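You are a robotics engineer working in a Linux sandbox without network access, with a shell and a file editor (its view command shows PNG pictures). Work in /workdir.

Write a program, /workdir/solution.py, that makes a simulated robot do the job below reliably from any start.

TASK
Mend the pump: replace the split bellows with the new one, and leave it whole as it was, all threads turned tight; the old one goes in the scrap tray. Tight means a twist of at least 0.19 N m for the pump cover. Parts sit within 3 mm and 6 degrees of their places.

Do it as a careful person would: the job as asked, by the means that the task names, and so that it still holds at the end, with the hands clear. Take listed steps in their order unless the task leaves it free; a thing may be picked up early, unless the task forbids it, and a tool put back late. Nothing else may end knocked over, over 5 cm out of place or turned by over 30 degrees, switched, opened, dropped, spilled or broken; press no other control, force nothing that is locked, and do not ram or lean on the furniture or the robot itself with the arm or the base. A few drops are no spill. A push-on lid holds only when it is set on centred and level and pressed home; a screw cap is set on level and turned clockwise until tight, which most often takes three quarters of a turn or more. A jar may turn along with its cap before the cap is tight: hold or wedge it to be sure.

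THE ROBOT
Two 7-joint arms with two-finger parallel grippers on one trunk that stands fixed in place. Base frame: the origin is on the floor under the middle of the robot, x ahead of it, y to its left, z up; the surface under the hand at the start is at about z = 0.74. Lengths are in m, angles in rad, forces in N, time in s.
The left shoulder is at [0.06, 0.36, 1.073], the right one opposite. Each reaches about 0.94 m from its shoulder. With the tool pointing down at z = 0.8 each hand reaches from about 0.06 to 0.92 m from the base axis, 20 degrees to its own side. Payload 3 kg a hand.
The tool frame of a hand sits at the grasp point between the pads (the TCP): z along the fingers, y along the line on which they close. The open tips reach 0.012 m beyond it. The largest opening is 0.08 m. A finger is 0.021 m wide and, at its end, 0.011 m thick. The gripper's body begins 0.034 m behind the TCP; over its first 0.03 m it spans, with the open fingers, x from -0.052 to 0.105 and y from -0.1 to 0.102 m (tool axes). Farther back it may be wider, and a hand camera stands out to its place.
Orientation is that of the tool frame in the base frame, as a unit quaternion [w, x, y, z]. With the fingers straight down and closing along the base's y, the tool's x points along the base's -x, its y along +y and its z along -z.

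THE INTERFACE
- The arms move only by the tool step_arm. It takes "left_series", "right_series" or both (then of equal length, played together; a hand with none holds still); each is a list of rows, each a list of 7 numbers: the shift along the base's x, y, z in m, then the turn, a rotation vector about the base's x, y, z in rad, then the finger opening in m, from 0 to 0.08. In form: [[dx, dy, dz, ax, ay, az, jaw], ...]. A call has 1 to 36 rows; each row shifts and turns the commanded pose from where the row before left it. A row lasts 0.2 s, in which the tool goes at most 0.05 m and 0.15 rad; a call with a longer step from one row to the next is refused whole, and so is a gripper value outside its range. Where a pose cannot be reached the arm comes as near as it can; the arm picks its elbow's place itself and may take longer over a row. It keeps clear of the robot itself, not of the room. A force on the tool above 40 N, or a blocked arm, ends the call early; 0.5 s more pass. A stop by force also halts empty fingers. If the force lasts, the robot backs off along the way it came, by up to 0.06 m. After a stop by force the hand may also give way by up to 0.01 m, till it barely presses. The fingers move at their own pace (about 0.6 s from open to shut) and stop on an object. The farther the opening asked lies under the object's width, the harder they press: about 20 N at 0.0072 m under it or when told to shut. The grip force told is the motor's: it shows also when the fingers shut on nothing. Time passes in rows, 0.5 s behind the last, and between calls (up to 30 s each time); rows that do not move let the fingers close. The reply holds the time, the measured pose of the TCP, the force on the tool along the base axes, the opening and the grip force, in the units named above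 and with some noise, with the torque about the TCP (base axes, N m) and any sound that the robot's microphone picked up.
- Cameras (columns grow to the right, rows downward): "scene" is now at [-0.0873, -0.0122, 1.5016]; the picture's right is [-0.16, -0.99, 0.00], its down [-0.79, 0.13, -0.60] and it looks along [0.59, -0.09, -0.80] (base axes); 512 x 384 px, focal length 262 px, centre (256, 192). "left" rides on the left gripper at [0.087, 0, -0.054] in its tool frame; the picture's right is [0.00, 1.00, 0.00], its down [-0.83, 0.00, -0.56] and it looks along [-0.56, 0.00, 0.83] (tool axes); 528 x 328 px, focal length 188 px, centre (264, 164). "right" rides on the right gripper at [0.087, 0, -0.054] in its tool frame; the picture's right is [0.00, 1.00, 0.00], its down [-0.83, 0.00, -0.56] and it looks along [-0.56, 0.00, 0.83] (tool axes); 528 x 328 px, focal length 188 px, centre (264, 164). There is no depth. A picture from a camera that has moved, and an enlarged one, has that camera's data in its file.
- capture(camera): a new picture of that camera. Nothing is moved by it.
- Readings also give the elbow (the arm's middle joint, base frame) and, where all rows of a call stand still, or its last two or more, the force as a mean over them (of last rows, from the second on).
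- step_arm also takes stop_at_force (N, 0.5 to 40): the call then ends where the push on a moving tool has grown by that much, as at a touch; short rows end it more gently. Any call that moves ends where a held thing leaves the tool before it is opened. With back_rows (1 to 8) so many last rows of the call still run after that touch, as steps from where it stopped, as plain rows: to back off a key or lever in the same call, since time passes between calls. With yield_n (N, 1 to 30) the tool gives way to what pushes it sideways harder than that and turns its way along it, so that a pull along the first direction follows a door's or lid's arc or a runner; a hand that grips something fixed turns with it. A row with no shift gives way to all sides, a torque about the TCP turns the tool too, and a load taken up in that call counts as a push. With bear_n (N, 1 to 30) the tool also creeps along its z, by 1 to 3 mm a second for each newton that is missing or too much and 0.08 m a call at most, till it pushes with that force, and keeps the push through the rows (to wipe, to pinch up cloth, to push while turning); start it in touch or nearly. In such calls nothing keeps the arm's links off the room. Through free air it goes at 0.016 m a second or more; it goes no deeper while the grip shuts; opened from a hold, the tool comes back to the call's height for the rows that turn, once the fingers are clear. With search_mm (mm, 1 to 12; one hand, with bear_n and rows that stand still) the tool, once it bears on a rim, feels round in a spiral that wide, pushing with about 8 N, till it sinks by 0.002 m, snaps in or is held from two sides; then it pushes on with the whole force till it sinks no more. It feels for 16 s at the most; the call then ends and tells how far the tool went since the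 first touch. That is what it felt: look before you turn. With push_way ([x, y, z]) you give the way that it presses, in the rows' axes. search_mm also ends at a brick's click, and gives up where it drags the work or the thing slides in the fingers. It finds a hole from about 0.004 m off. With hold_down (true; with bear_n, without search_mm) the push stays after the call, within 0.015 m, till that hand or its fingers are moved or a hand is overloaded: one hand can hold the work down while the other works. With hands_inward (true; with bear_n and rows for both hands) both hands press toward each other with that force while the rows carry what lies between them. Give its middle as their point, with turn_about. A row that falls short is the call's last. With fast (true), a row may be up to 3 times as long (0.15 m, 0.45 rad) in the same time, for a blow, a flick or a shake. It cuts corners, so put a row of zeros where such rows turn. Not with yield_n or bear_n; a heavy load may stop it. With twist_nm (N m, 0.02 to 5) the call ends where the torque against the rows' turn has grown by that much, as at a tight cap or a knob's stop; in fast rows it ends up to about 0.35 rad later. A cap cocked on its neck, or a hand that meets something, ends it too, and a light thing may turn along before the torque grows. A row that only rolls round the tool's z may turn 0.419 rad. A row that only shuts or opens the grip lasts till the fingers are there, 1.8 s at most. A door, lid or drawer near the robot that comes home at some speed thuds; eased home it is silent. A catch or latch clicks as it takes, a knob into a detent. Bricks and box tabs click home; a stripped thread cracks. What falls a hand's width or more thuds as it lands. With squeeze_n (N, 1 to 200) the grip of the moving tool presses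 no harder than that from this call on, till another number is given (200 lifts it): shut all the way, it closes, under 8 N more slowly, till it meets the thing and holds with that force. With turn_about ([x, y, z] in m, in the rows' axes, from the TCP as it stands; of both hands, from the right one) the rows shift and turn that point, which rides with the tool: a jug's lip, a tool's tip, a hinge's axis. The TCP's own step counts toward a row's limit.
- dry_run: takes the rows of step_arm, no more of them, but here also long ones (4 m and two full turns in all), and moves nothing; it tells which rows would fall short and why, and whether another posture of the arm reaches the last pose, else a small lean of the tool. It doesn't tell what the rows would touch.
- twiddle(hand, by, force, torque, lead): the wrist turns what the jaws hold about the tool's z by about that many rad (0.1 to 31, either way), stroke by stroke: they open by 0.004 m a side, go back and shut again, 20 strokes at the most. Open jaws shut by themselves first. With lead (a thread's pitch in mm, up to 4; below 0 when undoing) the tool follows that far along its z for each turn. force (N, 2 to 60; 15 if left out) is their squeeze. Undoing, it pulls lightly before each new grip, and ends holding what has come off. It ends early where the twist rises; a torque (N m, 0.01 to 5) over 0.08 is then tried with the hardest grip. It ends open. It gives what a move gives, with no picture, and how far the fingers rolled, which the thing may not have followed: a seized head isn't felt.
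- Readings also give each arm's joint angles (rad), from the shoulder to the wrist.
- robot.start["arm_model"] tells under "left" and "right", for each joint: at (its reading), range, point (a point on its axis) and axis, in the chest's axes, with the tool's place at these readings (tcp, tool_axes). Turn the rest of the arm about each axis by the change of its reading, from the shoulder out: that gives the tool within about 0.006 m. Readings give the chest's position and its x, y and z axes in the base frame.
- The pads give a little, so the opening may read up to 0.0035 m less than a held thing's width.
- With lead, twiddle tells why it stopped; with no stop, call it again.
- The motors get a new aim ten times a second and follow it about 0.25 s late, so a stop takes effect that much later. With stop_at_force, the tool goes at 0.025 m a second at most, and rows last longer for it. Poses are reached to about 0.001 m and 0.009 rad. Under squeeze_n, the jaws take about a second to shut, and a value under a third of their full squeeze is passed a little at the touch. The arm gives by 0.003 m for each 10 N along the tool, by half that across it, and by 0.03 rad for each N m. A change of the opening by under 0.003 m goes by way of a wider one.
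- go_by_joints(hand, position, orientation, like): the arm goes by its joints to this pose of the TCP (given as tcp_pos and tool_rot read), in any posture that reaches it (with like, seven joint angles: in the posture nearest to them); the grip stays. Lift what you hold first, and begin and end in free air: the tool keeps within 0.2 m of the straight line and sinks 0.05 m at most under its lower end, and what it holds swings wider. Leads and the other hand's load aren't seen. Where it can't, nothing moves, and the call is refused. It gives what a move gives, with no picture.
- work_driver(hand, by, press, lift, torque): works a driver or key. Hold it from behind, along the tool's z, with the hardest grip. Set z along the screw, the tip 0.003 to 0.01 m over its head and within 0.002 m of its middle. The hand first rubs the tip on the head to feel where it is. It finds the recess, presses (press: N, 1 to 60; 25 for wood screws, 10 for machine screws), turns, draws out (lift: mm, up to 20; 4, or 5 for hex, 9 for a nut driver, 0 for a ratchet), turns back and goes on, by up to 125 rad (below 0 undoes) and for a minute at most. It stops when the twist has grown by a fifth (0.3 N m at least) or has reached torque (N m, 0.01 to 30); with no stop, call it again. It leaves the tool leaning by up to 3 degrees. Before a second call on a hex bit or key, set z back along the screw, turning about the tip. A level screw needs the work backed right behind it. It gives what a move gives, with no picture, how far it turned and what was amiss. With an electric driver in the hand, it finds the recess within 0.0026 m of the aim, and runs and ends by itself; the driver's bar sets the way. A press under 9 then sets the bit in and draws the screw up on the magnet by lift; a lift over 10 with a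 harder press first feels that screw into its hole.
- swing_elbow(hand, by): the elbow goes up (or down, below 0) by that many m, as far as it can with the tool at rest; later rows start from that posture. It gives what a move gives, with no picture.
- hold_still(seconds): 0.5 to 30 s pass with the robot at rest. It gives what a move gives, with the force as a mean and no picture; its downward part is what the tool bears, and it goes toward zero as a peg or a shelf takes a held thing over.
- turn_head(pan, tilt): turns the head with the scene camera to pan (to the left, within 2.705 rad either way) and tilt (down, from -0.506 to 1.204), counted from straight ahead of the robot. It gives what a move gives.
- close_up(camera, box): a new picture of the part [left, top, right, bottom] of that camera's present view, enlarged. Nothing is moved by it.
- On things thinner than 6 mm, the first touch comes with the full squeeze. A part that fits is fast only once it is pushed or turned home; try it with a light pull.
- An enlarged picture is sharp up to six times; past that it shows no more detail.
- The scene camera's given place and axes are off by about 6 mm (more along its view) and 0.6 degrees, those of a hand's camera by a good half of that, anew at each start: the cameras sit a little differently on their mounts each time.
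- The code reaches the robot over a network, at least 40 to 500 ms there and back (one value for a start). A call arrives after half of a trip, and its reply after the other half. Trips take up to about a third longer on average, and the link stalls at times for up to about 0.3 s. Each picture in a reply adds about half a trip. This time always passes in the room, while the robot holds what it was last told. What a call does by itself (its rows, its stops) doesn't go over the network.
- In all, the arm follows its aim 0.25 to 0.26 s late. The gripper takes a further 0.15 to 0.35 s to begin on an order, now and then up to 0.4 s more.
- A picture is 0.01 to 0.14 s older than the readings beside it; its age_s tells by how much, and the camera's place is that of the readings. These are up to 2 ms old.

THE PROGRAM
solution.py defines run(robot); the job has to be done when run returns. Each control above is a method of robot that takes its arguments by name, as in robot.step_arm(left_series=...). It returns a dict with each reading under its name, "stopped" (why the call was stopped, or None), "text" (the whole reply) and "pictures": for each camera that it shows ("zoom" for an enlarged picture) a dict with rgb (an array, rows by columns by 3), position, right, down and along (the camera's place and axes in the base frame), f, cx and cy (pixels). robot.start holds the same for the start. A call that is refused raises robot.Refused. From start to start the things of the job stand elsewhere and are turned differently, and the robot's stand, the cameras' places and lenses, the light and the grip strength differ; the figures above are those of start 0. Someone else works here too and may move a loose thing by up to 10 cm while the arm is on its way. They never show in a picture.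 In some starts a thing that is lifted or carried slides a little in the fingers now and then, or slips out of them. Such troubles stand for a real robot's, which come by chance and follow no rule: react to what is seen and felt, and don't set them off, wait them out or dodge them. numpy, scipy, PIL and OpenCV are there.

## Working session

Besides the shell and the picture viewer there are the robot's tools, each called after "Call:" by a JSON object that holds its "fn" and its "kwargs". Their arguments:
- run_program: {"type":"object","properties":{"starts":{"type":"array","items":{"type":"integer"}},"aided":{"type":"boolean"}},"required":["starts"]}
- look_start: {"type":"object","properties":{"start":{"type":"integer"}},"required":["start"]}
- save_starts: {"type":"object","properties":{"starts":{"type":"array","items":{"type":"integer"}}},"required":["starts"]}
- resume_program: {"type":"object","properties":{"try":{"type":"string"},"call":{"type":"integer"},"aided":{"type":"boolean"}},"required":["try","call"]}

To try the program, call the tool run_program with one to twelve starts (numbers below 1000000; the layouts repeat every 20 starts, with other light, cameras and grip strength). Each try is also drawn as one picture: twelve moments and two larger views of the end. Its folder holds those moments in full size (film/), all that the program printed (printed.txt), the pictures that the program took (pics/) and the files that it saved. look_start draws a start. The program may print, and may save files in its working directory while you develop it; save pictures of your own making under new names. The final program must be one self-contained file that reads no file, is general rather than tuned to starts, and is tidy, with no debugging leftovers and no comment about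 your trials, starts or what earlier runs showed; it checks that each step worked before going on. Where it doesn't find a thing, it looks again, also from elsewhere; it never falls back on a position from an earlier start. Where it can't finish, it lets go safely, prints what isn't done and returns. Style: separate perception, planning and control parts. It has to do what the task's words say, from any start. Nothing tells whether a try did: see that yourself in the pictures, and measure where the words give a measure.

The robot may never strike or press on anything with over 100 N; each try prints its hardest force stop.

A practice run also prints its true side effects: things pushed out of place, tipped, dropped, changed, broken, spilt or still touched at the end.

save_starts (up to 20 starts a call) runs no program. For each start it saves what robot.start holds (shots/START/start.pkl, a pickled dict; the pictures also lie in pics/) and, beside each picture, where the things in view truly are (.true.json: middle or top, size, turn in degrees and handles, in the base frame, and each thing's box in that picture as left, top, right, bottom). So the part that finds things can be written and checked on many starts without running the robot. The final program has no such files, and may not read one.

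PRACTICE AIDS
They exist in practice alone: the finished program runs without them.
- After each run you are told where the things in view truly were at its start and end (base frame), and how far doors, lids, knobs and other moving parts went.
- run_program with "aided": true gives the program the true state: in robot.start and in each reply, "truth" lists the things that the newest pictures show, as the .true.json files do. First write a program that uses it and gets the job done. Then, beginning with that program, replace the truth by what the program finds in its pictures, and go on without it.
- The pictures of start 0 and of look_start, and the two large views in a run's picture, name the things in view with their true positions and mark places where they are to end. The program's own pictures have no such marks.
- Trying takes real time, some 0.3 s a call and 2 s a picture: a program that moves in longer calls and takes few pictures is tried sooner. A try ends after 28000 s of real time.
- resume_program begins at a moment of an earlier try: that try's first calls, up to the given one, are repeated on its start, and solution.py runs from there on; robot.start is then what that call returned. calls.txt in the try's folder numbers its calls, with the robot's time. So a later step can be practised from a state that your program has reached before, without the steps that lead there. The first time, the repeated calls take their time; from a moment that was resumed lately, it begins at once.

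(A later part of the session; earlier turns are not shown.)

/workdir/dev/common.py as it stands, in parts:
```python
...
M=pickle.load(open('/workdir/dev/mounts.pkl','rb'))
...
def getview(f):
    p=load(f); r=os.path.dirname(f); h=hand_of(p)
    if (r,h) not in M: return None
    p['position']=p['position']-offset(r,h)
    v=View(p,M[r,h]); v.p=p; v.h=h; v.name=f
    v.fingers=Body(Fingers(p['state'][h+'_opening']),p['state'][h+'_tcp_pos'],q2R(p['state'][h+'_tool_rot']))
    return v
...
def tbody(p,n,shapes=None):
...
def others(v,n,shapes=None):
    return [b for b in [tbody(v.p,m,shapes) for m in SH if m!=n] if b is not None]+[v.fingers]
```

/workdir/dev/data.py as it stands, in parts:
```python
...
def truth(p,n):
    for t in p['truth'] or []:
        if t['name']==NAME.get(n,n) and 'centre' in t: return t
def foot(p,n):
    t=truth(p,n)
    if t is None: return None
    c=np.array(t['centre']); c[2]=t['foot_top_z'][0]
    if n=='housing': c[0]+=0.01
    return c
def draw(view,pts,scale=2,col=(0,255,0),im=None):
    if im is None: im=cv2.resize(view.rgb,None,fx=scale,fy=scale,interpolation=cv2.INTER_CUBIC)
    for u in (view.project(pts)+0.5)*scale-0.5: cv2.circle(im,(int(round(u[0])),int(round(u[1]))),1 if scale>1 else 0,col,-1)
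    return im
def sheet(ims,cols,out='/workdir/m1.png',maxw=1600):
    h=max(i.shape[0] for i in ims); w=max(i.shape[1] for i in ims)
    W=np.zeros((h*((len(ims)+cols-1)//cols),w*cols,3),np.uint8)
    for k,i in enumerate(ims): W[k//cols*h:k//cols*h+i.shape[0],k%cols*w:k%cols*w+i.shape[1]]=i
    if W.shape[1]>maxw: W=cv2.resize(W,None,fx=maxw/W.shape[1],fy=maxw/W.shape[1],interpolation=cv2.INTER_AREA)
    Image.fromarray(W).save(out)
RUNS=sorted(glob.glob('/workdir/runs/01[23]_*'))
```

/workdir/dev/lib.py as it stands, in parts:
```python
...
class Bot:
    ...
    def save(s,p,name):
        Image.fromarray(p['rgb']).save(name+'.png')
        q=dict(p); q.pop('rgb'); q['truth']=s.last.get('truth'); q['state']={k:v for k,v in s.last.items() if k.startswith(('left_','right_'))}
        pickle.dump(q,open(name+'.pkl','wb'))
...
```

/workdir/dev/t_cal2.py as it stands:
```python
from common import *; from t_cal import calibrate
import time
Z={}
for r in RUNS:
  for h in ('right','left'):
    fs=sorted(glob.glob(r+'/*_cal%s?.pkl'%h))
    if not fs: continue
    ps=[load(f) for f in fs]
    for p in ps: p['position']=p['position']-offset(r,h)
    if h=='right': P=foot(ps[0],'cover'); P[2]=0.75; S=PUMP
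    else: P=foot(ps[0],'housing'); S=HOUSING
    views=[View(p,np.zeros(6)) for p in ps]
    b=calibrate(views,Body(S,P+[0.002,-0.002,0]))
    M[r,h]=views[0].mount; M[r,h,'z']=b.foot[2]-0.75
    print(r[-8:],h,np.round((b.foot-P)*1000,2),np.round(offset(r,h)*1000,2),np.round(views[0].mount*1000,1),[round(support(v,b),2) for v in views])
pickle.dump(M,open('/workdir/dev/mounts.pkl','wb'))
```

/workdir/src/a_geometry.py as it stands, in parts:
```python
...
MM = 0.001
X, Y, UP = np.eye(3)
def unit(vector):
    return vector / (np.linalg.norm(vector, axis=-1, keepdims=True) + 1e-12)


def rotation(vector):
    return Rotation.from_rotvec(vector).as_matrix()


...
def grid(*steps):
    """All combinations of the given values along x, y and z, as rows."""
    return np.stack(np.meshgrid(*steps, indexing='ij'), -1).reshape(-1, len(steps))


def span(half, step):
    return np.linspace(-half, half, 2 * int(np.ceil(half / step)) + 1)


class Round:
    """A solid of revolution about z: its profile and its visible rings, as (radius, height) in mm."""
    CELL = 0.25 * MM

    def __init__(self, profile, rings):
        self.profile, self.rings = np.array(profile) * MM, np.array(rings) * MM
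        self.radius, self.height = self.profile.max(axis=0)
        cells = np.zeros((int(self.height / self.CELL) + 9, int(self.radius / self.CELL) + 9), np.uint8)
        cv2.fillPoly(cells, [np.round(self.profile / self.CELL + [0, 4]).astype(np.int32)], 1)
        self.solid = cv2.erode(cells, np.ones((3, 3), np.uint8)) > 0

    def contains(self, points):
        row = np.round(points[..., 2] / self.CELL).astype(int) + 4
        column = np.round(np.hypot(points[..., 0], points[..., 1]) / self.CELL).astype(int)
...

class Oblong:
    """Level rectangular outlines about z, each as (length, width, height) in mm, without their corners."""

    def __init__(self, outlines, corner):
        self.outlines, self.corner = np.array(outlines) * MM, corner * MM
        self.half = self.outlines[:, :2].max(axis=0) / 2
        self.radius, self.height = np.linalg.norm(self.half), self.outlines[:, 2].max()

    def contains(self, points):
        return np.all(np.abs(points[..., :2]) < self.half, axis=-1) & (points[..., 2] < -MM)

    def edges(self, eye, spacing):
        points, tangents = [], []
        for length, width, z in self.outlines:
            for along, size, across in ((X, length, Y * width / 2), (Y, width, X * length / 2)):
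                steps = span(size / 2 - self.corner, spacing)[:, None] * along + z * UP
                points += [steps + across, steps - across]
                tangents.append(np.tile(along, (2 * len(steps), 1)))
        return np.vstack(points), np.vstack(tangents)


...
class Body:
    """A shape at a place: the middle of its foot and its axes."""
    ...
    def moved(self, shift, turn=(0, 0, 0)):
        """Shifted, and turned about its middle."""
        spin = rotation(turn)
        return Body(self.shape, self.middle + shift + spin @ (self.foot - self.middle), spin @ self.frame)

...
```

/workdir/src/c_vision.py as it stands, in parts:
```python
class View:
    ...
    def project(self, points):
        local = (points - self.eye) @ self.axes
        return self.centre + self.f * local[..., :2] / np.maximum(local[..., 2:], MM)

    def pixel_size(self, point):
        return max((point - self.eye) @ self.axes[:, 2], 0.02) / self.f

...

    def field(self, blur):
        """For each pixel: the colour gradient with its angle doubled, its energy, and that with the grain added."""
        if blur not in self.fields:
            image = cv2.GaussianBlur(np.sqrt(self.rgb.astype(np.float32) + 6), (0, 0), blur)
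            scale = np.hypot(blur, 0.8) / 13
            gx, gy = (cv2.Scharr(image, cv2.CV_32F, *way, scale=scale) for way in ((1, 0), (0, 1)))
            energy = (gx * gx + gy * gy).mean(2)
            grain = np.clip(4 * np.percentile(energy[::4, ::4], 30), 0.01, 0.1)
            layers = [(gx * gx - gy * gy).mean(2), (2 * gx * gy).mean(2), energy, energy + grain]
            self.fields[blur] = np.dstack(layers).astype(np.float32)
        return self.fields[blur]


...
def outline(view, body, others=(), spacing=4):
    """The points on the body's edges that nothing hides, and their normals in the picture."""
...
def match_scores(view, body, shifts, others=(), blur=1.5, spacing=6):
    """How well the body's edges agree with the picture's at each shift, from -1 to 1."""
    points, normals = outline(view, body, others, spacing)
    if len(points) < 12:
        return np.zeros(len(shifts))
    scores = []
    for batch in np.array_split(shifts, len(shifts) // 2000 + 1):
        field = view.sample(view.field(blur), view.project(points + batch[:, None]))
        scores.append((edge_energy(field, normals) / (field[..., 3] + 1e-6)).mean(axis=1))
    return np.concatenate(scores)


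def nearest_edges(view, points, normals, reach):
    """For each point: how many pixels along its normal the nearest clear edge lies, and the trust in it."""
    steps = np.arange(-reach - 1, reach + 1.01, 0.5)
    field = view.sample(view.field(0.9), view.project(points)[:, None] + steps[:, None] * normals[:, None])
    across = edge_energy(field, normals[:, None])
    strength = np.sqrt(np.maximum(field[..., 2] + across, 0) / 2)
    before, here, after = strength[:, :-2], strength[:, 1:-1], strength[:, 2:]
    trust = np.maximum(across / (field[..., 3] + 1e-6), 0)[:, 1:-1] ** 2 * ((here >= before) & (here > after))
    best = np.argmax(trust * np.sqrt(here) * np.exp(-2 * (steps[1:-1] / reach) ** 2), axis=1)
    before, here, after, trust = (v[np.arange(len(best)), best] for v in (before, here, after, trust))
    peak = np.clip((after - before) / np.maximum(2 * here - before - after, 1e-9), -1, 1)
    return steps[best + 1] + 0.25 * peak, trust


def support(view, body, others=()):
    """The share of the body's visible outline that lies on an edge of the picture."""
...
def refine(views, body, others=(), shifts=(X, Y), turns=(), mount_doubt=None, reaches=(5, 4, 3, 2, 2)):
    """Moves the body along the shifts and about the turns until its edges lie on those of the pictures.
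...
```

```bash
cd /workdir/dev; export OMP_NUM_THREADS=1 OPENBLAS_NUM_THREADS=1; cat > /workdir/src/b_parts.py <<'EOF'
PUMP = Round([(0, 0), (60, 0), (60, 61.2), (28.5, 63.5), (28.5, 77.5), (22, 77.5), (22, 78.5), (20, 80.5), (0, 80.5)],
             [(59.7, 57.7), (59.9, 61.2), (22, 78.5), (20, 80.5)])
HOUSING = Round([(0, 0), (60, 0), (60, 58), (57, 58), (57, 5), (0, 5)], [(60, 58), (56.9, 58)])
COVER = Round([(23, 9), (53, 8), (53, 0), (55.5, 0), (55.5, 7), (60, 7), (60, 10), (28.5, 13), (28.5, 25.5),
               (27.5, 26.5), (23, 26.5)], [(59.7, 6.6), (59.9, 10.1), (23.1, 26.5), (28.5, 25.5)])
BUTTON = Round([(0, 18), (8, 18), (8, 0), (26, 0), (26, 2.5), (22, 2.5), (22, 22.5), (20, 24.5), (0, 24.5)],
               [(26, 0), (26, 2.5), (22, 2.5), (22, 22.5), (20, 24.5)])
SPRING = Round([(5, 0), (6.7, 0), (6.7, 20), (5, 20)], [(6.7, 1), (6.6, 19), (5, 19.2)])
VALVE = Round([(0, 0), (6, 0), (7.5, 1.5), (7.5, 8), (12, 8), (12, 11), (4, 11), (4, 28), (3, 29), (0, 29)],
              [(12, 8), (12, 11), (4, 11), (4, 28), (3, 29)])
PLATE = Round([(16.7, 0), (44, 0), (46, 3), (23, 3), (23, 14), (16.7, 14)], [(46, 3), (23, 3), (23, 14), (16.7, 14)])
BELLOWS = Round([(0, 0), (42, 0), (44, 2), (36, 6.5), (44, 11), (36, 15), (44, 19.5), (36, 24), (44, 28), (42, 30),
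                 (16, 30), (16, 44.7), (14.7, 46), (9.4, 46), (8, 44.7), (8, 34), (0, 34)],
                [(44, 2), (44, 11), (44, 19.5), (44, 28), (42, 30), (16, 30), (16, 44.7), (9.4, 46), (8, 44.7)])
EOF
python3 t_cal2.py >/dev/null
cat >> /workdir/src/c_vision.py <<'EOF'


def candidates(view, poses, half, others=(), ways=(X, Y), count=4, coarseness=2.0):
    """The best few places for a body that lies within half a width of one of the poses, along two ways."""
    found = []
    for body in poses:
        step = coarseness * view.pixel_size(body.middle)
        steps = span(half, step)
        shifts = grid(steps, steps) @ np.array(ways)
        scores = match_scores(view, body, shifts, others, 0.75 * coarseness, 3 * coarseness)
        table = scores.reshape(len(steps), -1).astype(np.float32)
        peaks = np.flatnonzero(table >= cv2.dilate(table, np.ones((5, 5))))
        found += [(scores[i], body.moved(shifts[i])) for i in peaks[np.argsort(-scores[peaks])[:count]]]
    return sorted(found, key=lambda pair: -pair[0])[:count]


def best_fit(view, guesses, others=(), shifts=(X, Y), turns=()):
    """Refines each guess and returns the best with its support."""
    fits = [refine([view], body, others, shifts, turns) for _, body in guesses]
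    return max(((body, support(view, body, others)) for body in fits), key=lambda pair: pair[1])
EOF
cat > t_loc.py <<'EOF'
from common import *
import time
rng=np.random.default_rng(0)
mode=sys.argv[1]
for n in sys.argv[2:]:
  out=[]; t0=time.time()
  for r in RUNS[1:]:
    for f in sorted(glob.glob(r+'/*_%s.pkl'%n)):
        if ('held' in f)!=(mode=='held'): continue
        v=getview(f)
        if v is None: continue
        b=tbody(v.p,n)
        if b is None or np.linalg.norm(b.foot-v.eye)>0.25: continue
        b=b.moved(UP*M[r,v.h,'z']); oth=others(v,n)
        if mode=='held':
            g=b.moved(rng.uniform(-.006,.006,3)*[1,0.05,1]); oth=[v.fingers]
            fit,s=best_fit(v,candidates(v,[g],0.012,oth,(X,UP),coarseness=3),oth,(X,Y,UP))
            full=refine([v],fit,oth,(X,Y,UP),(Y,))
        else:
            g=b.moved(rng.uniform(-.004,.004,3)*[1,1,0])
            fit,s=best_fit(v,candidates(v,[g],0.008,oth,coarseness=3),oth)
            full=refine([v],fit,oth,(X,Y,UP),(X,Y))
        out.append(np.r_[(fit.middle-b.middle)*1000,s,(full.middle-b.middle)*1000,np.degrees(full.tilt),support(v,full,oth)])
        if np.abs(out[-1][:3]).max()>1.5 or s<0.45 or out[-1][7]>3: print('   ',f[14:],np.round(out[-1],2),truth(v.p,n)['tilt'])
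  o=np.array(out); print(n,len(o),'t',round((time.time()-t0)/len(o),2),'\n mean',np.round(o.mean(0),2),'\n std ',np.round(o.std(0),2),'\n max ',np.round(np.abs(o).max(0),2),'min sup',round(o[:,3].min(),2))
EOF
python3 t_loc.py held cover button spring valve plate split new > /tmp/a.txt & python3 t_loc.py hover cover button spring valve plate split new; wait; echo HELD; cat /tmp/a.txt
```

```text
cover 36 t 0.47 
 mean [ 0.1   0.09  0.    0.76 -0.    0.09  0.21  0.18  0.78] 
 std  [0.41 0.33 0.   0.02 0.37 0.31 0.23 0.12 0.01] 
 max  [1.06 0.9  0.   0.83 0.92 0.87 0.63 0.58 0.83] min sup 0.71
button 36 t 1.0 
 mean [ 0.1  -0.01  0.    0.76 -0.11 -0.01  0.45  0.16  0.81] 
 std  [0.41 0.33 0.   0.04 0.36 0.33 0.36 0.06 0.03] 
 max  [1.02 0.59 0.   0.85 0.9  0.59 1.11 0.27 0.88] min sup 0.66
    012_start16/051_find_spring.pkl [-2.14  0.17  0.    0.5  -1.6   0.22 -0.84  0.62  0.51] 0
    013_start17/018_parked_spring.pkl [ 2.08  0.79  0.    0.52  2.1   0.81 -0.05  0.34  0.52] 0
    013_start3/018_parked_spring.pkl [ 1.55 -0.02  0.    0.57  2.13 -0.04 -0.82  0.77  0.57] 0
    013_start3/053_in_spring.pkl [ 2.16 -0.18  0.    0.5  -0.11 -0.45  2.93  1.2   0.6 ] 0
spring 37 t 0.55 
 mean [0.72 0.04 0.   0.55 0.43 0.04 0.49 0.98 0.6 ] 
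 std  [0.7  0.42 0.   0.05 1.16 0.42 1.65 0.74 0.04] 
 max  [2.16 0.95 0.   0.64 2.93 0.93 4.02 2.86 0.66] min sup 0.47
valve 36 t 0.85 
 mean [ 0.33  0.12  0.    0.86  0.45  0.12 -0.2   0.17  0.87] 
 std  [0.46 0.28 0.   0.02 0.44 0.28 0.21 0.11 0.02] 
 max  [1.46 0.62 0.   0.9  1.65 0.61 0.64 0.54 0.92] min sup 0.83
plate 36 t 0.75 
 mean [ 0.1   0.13  0.    0.88 -0.06  0.14  0.31  0.18  0.93] 
 std  [0.43 0.32 0.   0.06 0.44 0.32 0.39 0.07 0.01] 
 max  [1.06 0.72 0.   0.94 1.19 0.71 1.2  0.34 0.95] min sup 0.66
split 18 t 0.82 
 mean [0.3  0.04 0.   0.71 0.13 0.05 0.53 0.25 0.77] 
 std  [0.35 0.33 0.   0.05 0.33 0.33 0.3  0.09 0.01] 
 max  [0.94 0.75 0.   0.79 0.7  0.76 1.   0.41 0.8 ] min sup 0.62
new 18 t 0.77 
 mean [0.3  0.17 0.   0.73 0.12 0.18 0.49 0.16 0.78] 
 std  [0.3  0.31 0.   0.03 0.29 0.31 0.17 0.08 0.02] 
 max  [0.88 0.66 0.   0.8  0.59 0.67 0.85 0.3  0.81] min sup 0.69
HELD
cover 37 t 0.59 
 mean [-0.04 -0.01  0.26  0.72  0.01 -0.01  0.29  0.29  0.74] 
 std  [0.38 0.29 0.19 0.03 0.37 0.29 0.19 0.13 0.03] 
 max  [0.9  0.6  0.76 0.77 0.88 0.6  0.78 0.55 0.77] min sup 0.67
button 37 t 0.77 
 mean [-0.06  0.11  0.38  0.74 -0.06  0.11  0.37  0.11  0.74] 
 std  [0.46 0.3  0.25 0.06 0.44 0.3  0.25 0.11 0.06] 
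 max  [1.45 0.63 0.99 0.83 1.39 0.63 0.98 0.45 0.83] min sup 0.58
    012_start16/019_held_spring.pkl [ 4.22  0.12 -1.53  0.45  4.25  0.13 -1.57  0.24  0.45] 0
    012_start16/020_held_spring.pkl [ 0.73  0.14 -0.04  0.44  0.33  0.31  0.39  0.65  0.47] 0
    012_start16/052_held_spring.pkl [ 1.2  -0.01  0.38  0.42  0.97 -0.01  0.58  0.31  0.41] 0
    012_start16/053_held_spring.pkl [ 7.43  0.55 -5.79  0.56  7.46  0.54 -5.81  0.1   0.55] 0
    013_start0/017_held_spring.pkl [ 6.19  0.1  -3.22  0.51  6.04  0.14 -3.09  0.53  0.52] 0
    013_start0/046_held_spring.pkl [ 9.03  0.64 -4.47  0.55  9.37  0.63 -4.8   0.72  0.57] 0
    013_start0/047_held_spring.pkl [11.38  0.14 -6.11  0.55 11.36  0.13 -6.09  0.11  0.55] 0
    013_start13/017_held_spring.pkl [ 4.07  0.42 -1.66  0.48  4.52  0.44 -1.94  0.65  0.5 ] 1
    013_start15/016_held_spring.pkl [-1.79  0.09  2.21  0.57 -2.19  0.07  2.56  0.25  0.58] 0
    013_start15/017_held_spring.pkl [ 9.2   0.22 -4.72  0.48  9.1   0.41 -4.63  1.26  0.51] 0
    013_start15/046_held_spring.pkl [ 6.65 -0.19 -2.82  0.44  6.67 -0.22 -2.81  0.39  0.43] 0
    013_start17/017_held_spring.pkl [10.58  0.21 -5.48  0.44 10.45  0.26 -5.39  0.1   0.43] 0
    013_start17/046_held_spring.pkl [ 8.11 -0.33 -3.91  0.44  8.32 -0.41 -4.    1.23  0.48] 0
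    013_start17/047_held_spring.pkl [-3.45  0.47  3.    0.53 -3.16  0.48  2.74  0.43  0.53] 0
    013_start3/016_held_spring.pkl [-3.09  0.4   4.07  0.51 -2.39  0.39  3.46  0.89  0.52] 0
    013_start3/017_held_spring.pkl [10.35  0.12 -4.93  0.44 10.24  0.44 -4.87  1.32  0.52] 0
    013_start3/051_held_spring.pkl [ 7.23 -0.25 -2.65  0.46  7.24 -0.29 -2.64  0.59  0.48] 0
    013_start4/052_held_spring.pkl [-0.74  0.17  1.61  0.61 -0.12  0.16  1.08  1.09  0.64] 0
    013_start6/016_held_spring.pkl [-0.58 -0.28  1.57  0.59 -0.27 -0.28  1.31  0.61  0.6 ] 0
    013_start6/017_held_spring.pkl [ 9.89  0.12 -4.46  0.46  9.78  0.13 -4.36  0.49  0.47] 0
    013_start6/051_held_spring.pkl [-16.47   0.14 -14.64   0.   -16.47   0.14 -14.64   0.     0.  ] 0
    013_start8/017_held_spring.pkl [ 3.52  0.02 -1.02  0.47  3.62  0.07 -1.07  0.14  0.47] 0
    013_start8/046_held_spring.pkl [ 4.51 -0.15 -1.53  0.46  4.81 -0.17 -1.72  0.76  0.48] 0
spring 38 t 0.35 
 mean [ 2.28  0.08 -1.22  0.5   2.35  0.1  -1.28  0.65  0.52] 
 std  [5.23 0.25 3.4  0.1  5.2  0.28 3.35 0.42 0.1 ] 
 max  [16.47  0.64 14.64  0.61 16.47  0.63 14.64  1.7   0.64] min sup 0.0
valve 37 t 0.46 
 mean [0.22 0.14 0.2  0.7  0.17 0.14 0.29 0.41 0.7 ] 
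 std  [0.39 0.29 0.28 0.04 0.41 0.29 0.29 0.27 0.04] 
 max  [0.84 0.83 0.9  0.78 0.85 0.83 1.08 1.25 0.79] min sup 0.57
plate 37 t 0.49 
 mean [0.02 0.06 0.34 0.77 0.03 0.06 0.33 0.1  0.77] 
 std  [0.36 0.31 0.35 0.04 0.34 0.31 0.34 0.09 0.03] 
 max  [0.95 0.65 1.05 0.84 0.94 0.66 0.99 0.4  0.84] min sup 0.7
split 19 t 0.79 
 mean [-0.12  0.15  0.4   0.69 -0.09  0.15  0.41  0.15  0.69] 
 std  [0.43 0.29 0.26 0.02 0.42 0.29 0.27 0.13 0.02] 
 max  [0.96 0.74 0.85 0.74 0.92 0.74 0.87 0.37 0.74] min sup 0.66
new 18 t 0.73 
 mean [-0.23  0.12  0.39  0.69 -0.23  0.12  0.39  0.09  0.69] 
 std  [0.41 0.37 0.23 0.03 0.41 0.37 0.24 0.09 0.03] 
 max  [0.93 0.71 0.92 0.75 0.94 0.71 0.92 0.3  0.75] min sup 0.64
```

```bash
cd /workdir; python3 - <<'EOF'
from PIL import Image
import glob
fs=['runs/010_start2/s3.png','runs/013_start4/018_parked_spring.png','runs/013_start4/016_held_spring.png','runs/013_start0/017_held_spring.png','runs/013_start17/018_parked_spring.png','runs/013_start15/046_held_spring.png']
W=Image.new('RGB',(1590,1300))
for k,f in enumerate(fs):
    im=Image.open(f).convert('RGB'); print(im.size)
    im=im.crop((140,10,405,328)).resize((530,636),Image.LANCZOS); W.paste(im,(k%3*530,k//3*650))
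W.save('m1.png')
EOF
```

```text
(528, 328)
(528, 328)
(528, 328)
(528, 328)
(528, 328)
(528, 328)
```

View /workdir/m1.png

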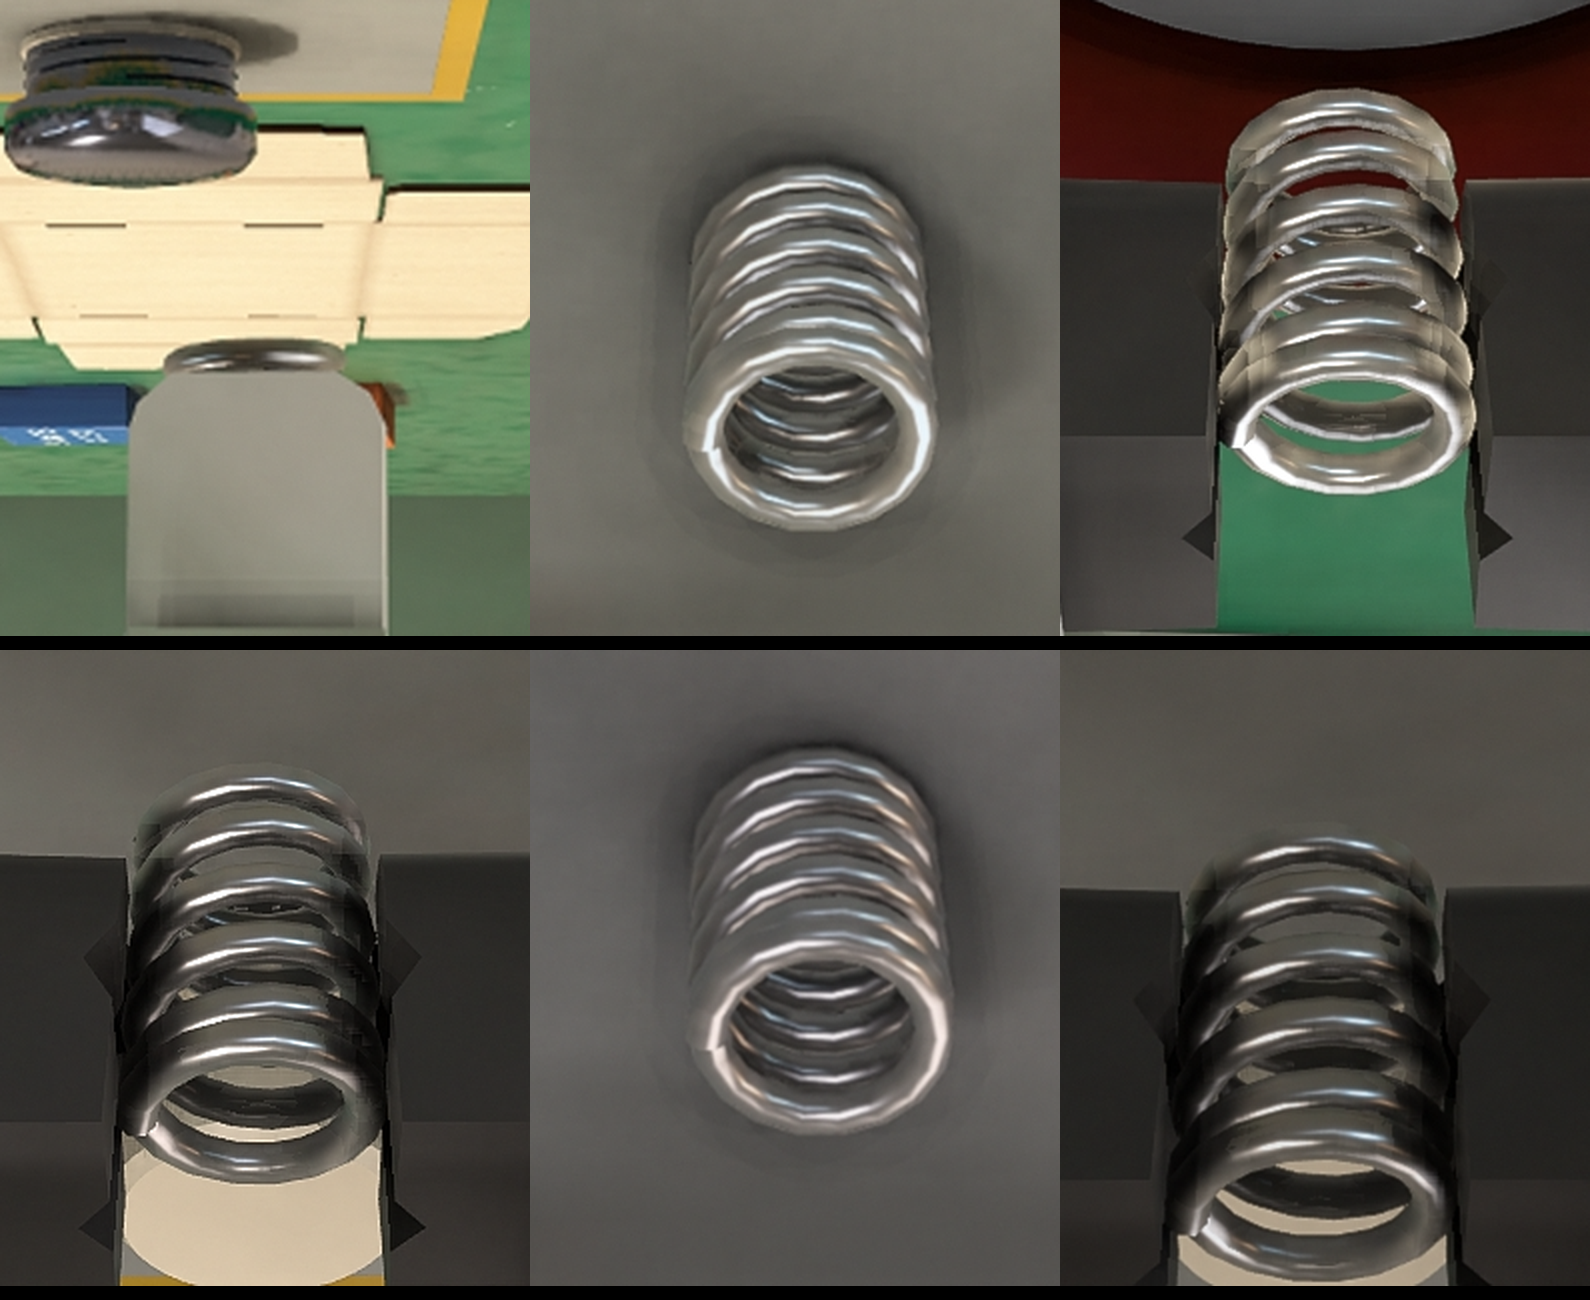

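```bash
cd /workdir; export OMP_NUM_THREADS=1 OPENBLAS_NUM_THREADS=1; python3 - <<'EOF'
s=open('src/a_geometry.py').read()
s=s.replace('''    CELL = 0.25 * MM

    def __init__(self, profile, rings):''','''    CELL = 0.25 * MM
    gleam = 0.0

    def __init__(self, profile, rings):''')
s=s.replace('''class Oblong:
    """Level rectangular outlines about z, each as (length, width, height) in mm, without their corners."""
''','''class Coil:
    """A right-handed coil of bright wire about z, in mm. It shows by the gleam along its wire, not by edges."""

    def __init__(self, radius, wire, turns, heights):
        self.core, self.wire, self.turns, self.heights = radius * MM, wire * MM, turns, np.array(heights) * MM
        self.radius, self.height, self.gleam = self.core + self.wire, self.heights[-1] + self.wire, 0.3 * self.wire

    def line(self, turns):
        angle = 2 * np.pi * turns
        return np.stack([self.core * np.cos(angle), self.core * np.sin(angle),
                         np.interp(turns, self.turns, self.heights)], -1)

    def contains(self, points):
        turns = np.arctan2(points[..., 1:2], points[..., 0:1]) / (2 * np.pi) % 1 + np.arange(self.turns[-1])
        up = np.abs(points[..., 2:] - np.interp(turns, self.turns, self.heights)).min(axis=-1)
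        return np.hypot(np.hypot(points[..., 0], points[..., 1]) - self.core, up) < 0.9 * self.wire

    def edges(self, eye, spacing):
        turns = np.arange(0, self.turns[-1] - 0.01, min(spacing / (2 * np.pi * self.core), 0.08))
        points = self.line(turns)
        return points + unit(eye - points) * self.wire, unit(self.line(turns + 0.01) - points)


class Oblong:
    """Level rectangular outlines about z, each as (length, width, height) in mm, without their corners."""
    gleam = 0.0
''')
open('src/a_geometry.py','w').write(s)
s=open('src/c_vision.py').read()
a=s.index('    def field(self, blur):'); b=s.index('SIGHT =')
s=s[:a]+'''    def field(self, body, blur):
        """For each pixel: the edge's direction with its angle doubled, its energy, and that with the grain added."""
        ridges = body.shape.gleam > 0
        blur = round(max(blur, body.shape.gleam / self.pixel_size(body.middle)) * 4) / 4
        if (ridges, blur) not in self.fields:
            image = cv2.GaussianBlur(np.sqrt(self.rgb.astype(np.float32) + 6), (0, 0), blur)
            cosine, sine, energy = (ridge_tensor if ridges else edge_tensor)(image, np.hypot(blur, 0.8))
            grain = np.clip(4 * np.percentile(energy[::4, ::4], 30), 0.1 if ridges else 0.01, 0.1)
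            self.fields[ridges, blur] = np.dstack([cosine, sine, energy, energy + grain]).astype(np.float32)
        return self.fields[ridges, blur]


def edge_tensor(image, width):
    gx, gy = (cv2.Scharr(image, cv2.CV_32F, *way, scale=width / 13) for way in ((1, 0), (0, 1)))
    return (gx * gx - gy * gy).mean(2), (2 * gx * gy).mean(2), (gx * gx + gy * gy).mean(2)


def ridge_tensor(image, width):
    xx, xy, yy = (cv2.Sobel(image.mean(2), cv2.CV_32F, *way, scale=-width ** 2 / 2) for way in ((2, 0), (1, 1), (0, 2)))
    spread = np.hypot(xx - yy, 2 * xy) + 1e-6
    energy = np.maximum((xx + yy + spread) / 2, 0) ** 2
    return energy * (xx - yy) / spread, energy * 2 * xy / spread, energy


'''+s[b:]
s=s.replace("view.field(blur)","view.field(body, blur)").replace("view.field(0.9)","view.field(body, 1)").replace("nearest_edges(view, points","nearest_edges(view, body, points")
open('src/c_vision.py','w').write(s)
s=open('src/b_parts.py').read()
s=s.replace("SPRING = Round([(5, 0), (6.7, 0), (6.7, 20), (5, 20)], [(6.7, 1), (6.6, 19), (5, 19.2)])","SPRING = Coil(5.9, 1, [0, 1, 5, 6], [1, 2.5, 17.5, 19])")
open('src/b_parts.py','w').write(s)
EOF
cd dev; cat > t_spring.py <<'EOF'
from common import *
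items=[]
for r in RUNS[1:]:
    for f in sorted(glob.glob(r+'/*_spring.pkl')):
        v=getview(f); b=tbody(v.p,'spring')
        if b is None or np.linalg.norm(b.foot-v.eye)>0.25: continue
        yaw=truth(v.p,'spring')['yaw']
        if abs(yaw+90)>8: print(f,yaw); continue
        b=Body(SPRING,b.foot+UP*M[r,'right','z'],rotation([0,0,np.radians(yaw)]))
        items.append([v,b,others(v,'spring'),b.foot.copy()])
items=items[::2]
SPRING.turns=np.arange(0,6.01,0.25); SPRING.heights=np.interp(SPRING.turns,[0,1,5,6],[1,2.5,17.5,19])*MM
for it,reach in enumerate([10,8,6,5,4,3]):
    J=[];O=[];W=[]
    for i in items:
        v,b,oth,_=i
        if it: i[1]=b=refine([v],b,oth,reaches=(reach,))
        pts,nr=outline(v,b,oth); o,w=nearest_edges(v,b,pts,nr,reach)
        c=pts-unit(v.eye-pts)*SPRING.wire; loc=(c-b.foot)@b.frame
        T=np.linspace(0,6,1200); L=SPRING.line(T); t=T[np.argmin(((loc[:,None]-L)**2).sum(2),1)]
        base=v.project(pts); dz=((v.project(pts+1e-5*UP)-base)*nr).sum(1)*100; dr=((v.project(pts+1e-5*unit((c-b.foot)*[1,1,0]))-base)*nr).sum(1)*100
        J.append(np.column_stack([dr[:,None],dz[:,None]*np.maximum(0,1-np.abs(t[:,None]-SPRING.turns)/0.25)])); O.append(o); W.append(w)
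    J=np.vstack(J);O=np.concatenate(O);W=np.concatenate(W); x=np.zeros(J.shape[1])
    for _ in range(8):
        w=W/(1+((O-J@x)/(0.3*reach))**2); x=np.linalg.solve((J.T*w)@J+np.eye(len(x))*1000,(J.T*w)@O)
    SPRING.core+=x[0]*MM; SPRING.heights+=x[1:]*MM
    print(round(SPRING.core*1000,2),np.round(SPRING.heights*1000,1),W.mean())
for kind in ('held','hover'):
    d=np.array([np.r_[(i[1].foot-i[3])*1000,support(*i[:3])] for i in items if ('held' in i[0].name)==(kind=='held')])
    if len(d): print(kind,'mean',np.round(d.mean(0),2),'std',np.round(d.std(0),2),'max',np.round(np.abs(d).max(0),2))
ims=[draw(v,outline(v,b,oth,7)[0])[:,260:800] for v,b,oth,_ in items[::len(items)//6][:6]]
sheet(ims,3)
EOF
python3 t_spring.py
```

```text
/workdir/runs/013_start3/052_held_spring.pkl -79.0
/workdir/runs/013_start3/053_in_spring.pkl -79.0
/workdir/runs/013_start6/051_held_spring.pkl -105.0
/workdir/runs/013_start6/053_find_spring.pkl -105.0
/workdir/runs/013_start6/054_held_spring.pkl -106.0
/workdir/runs/013_start6/055_held_spring.pkl -106.0
/workdir/runs/013_start6/056_in_spring.pkl -107.0
5.92 [ 1.   1.2  1.5  2.3  2.6  3.6  4.3  5.5  6.4  7.5  8.2  9.3 10.2 11.1 11.9 13.2 14.  14.8 15.5 16.8 17.7 18.2 18.6 18.8 19.3] 0.7445332098531836
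5.89 [ 1.   1.2  1.3  2.2  2.6  3.7  4.3  5.4  6.5  7.6  8.2  9.2 10.2 11.2 11.9 13.  14.1 15.  15.5 16.7 17.9 18.3 19.  18.8 19.5] 0.7198457412955473
5.87 [ 1.   1.3  1.2  2.2  2.6  3.8  4.3  5.3  6.5  7.6  8.3  9.1 10.2 11.3 12.  12.9 14.2 15.1 15.6 16.7 18.  18.4 19.2 18.8 19.6] 0.6815365576696403
5.85 [ 1.   1.2  1.2  2.2  2.6  3.8  4.4  5.3  6.5  7.6  8.3  9.1 10.2 11.3 12.1 12.9 14.2 15.2 15.6 16.6 18.1 18.4 19.4 18.7 19.7] 0.6594676934009978
5.84 [ 1.   1.2  1.2  2.2  2.6  3.8  4.4  5.3  6.5  7.6  8.3  9.1 10.2 11.4 12.1 12.9 14.2 15.2 15.6 16.6 18.1 18.3 19.5 18.7 19.7] 0.630035309329829
5.84 [ 1.   1.2  1.2  2.2  2.6  3.8  4.4  5.2  6.5  7.6  8.3  9.1 10.2 11.4 12.2 12.8 14.2 15.2 15.6 16.6 18.1 18.3 19.6 18.6 19.7] 0.5974914365008822
held mean [0.07 0.19 0.   0.27] std [0.51 0.69 0.   0.07] max [1.01 1.16 0.   0.36]
hover mean [0.18 0.24 0.   0.53] std [0.39 0.4  0.   0.06] max [1.06 0.86 0.   0.65]
```

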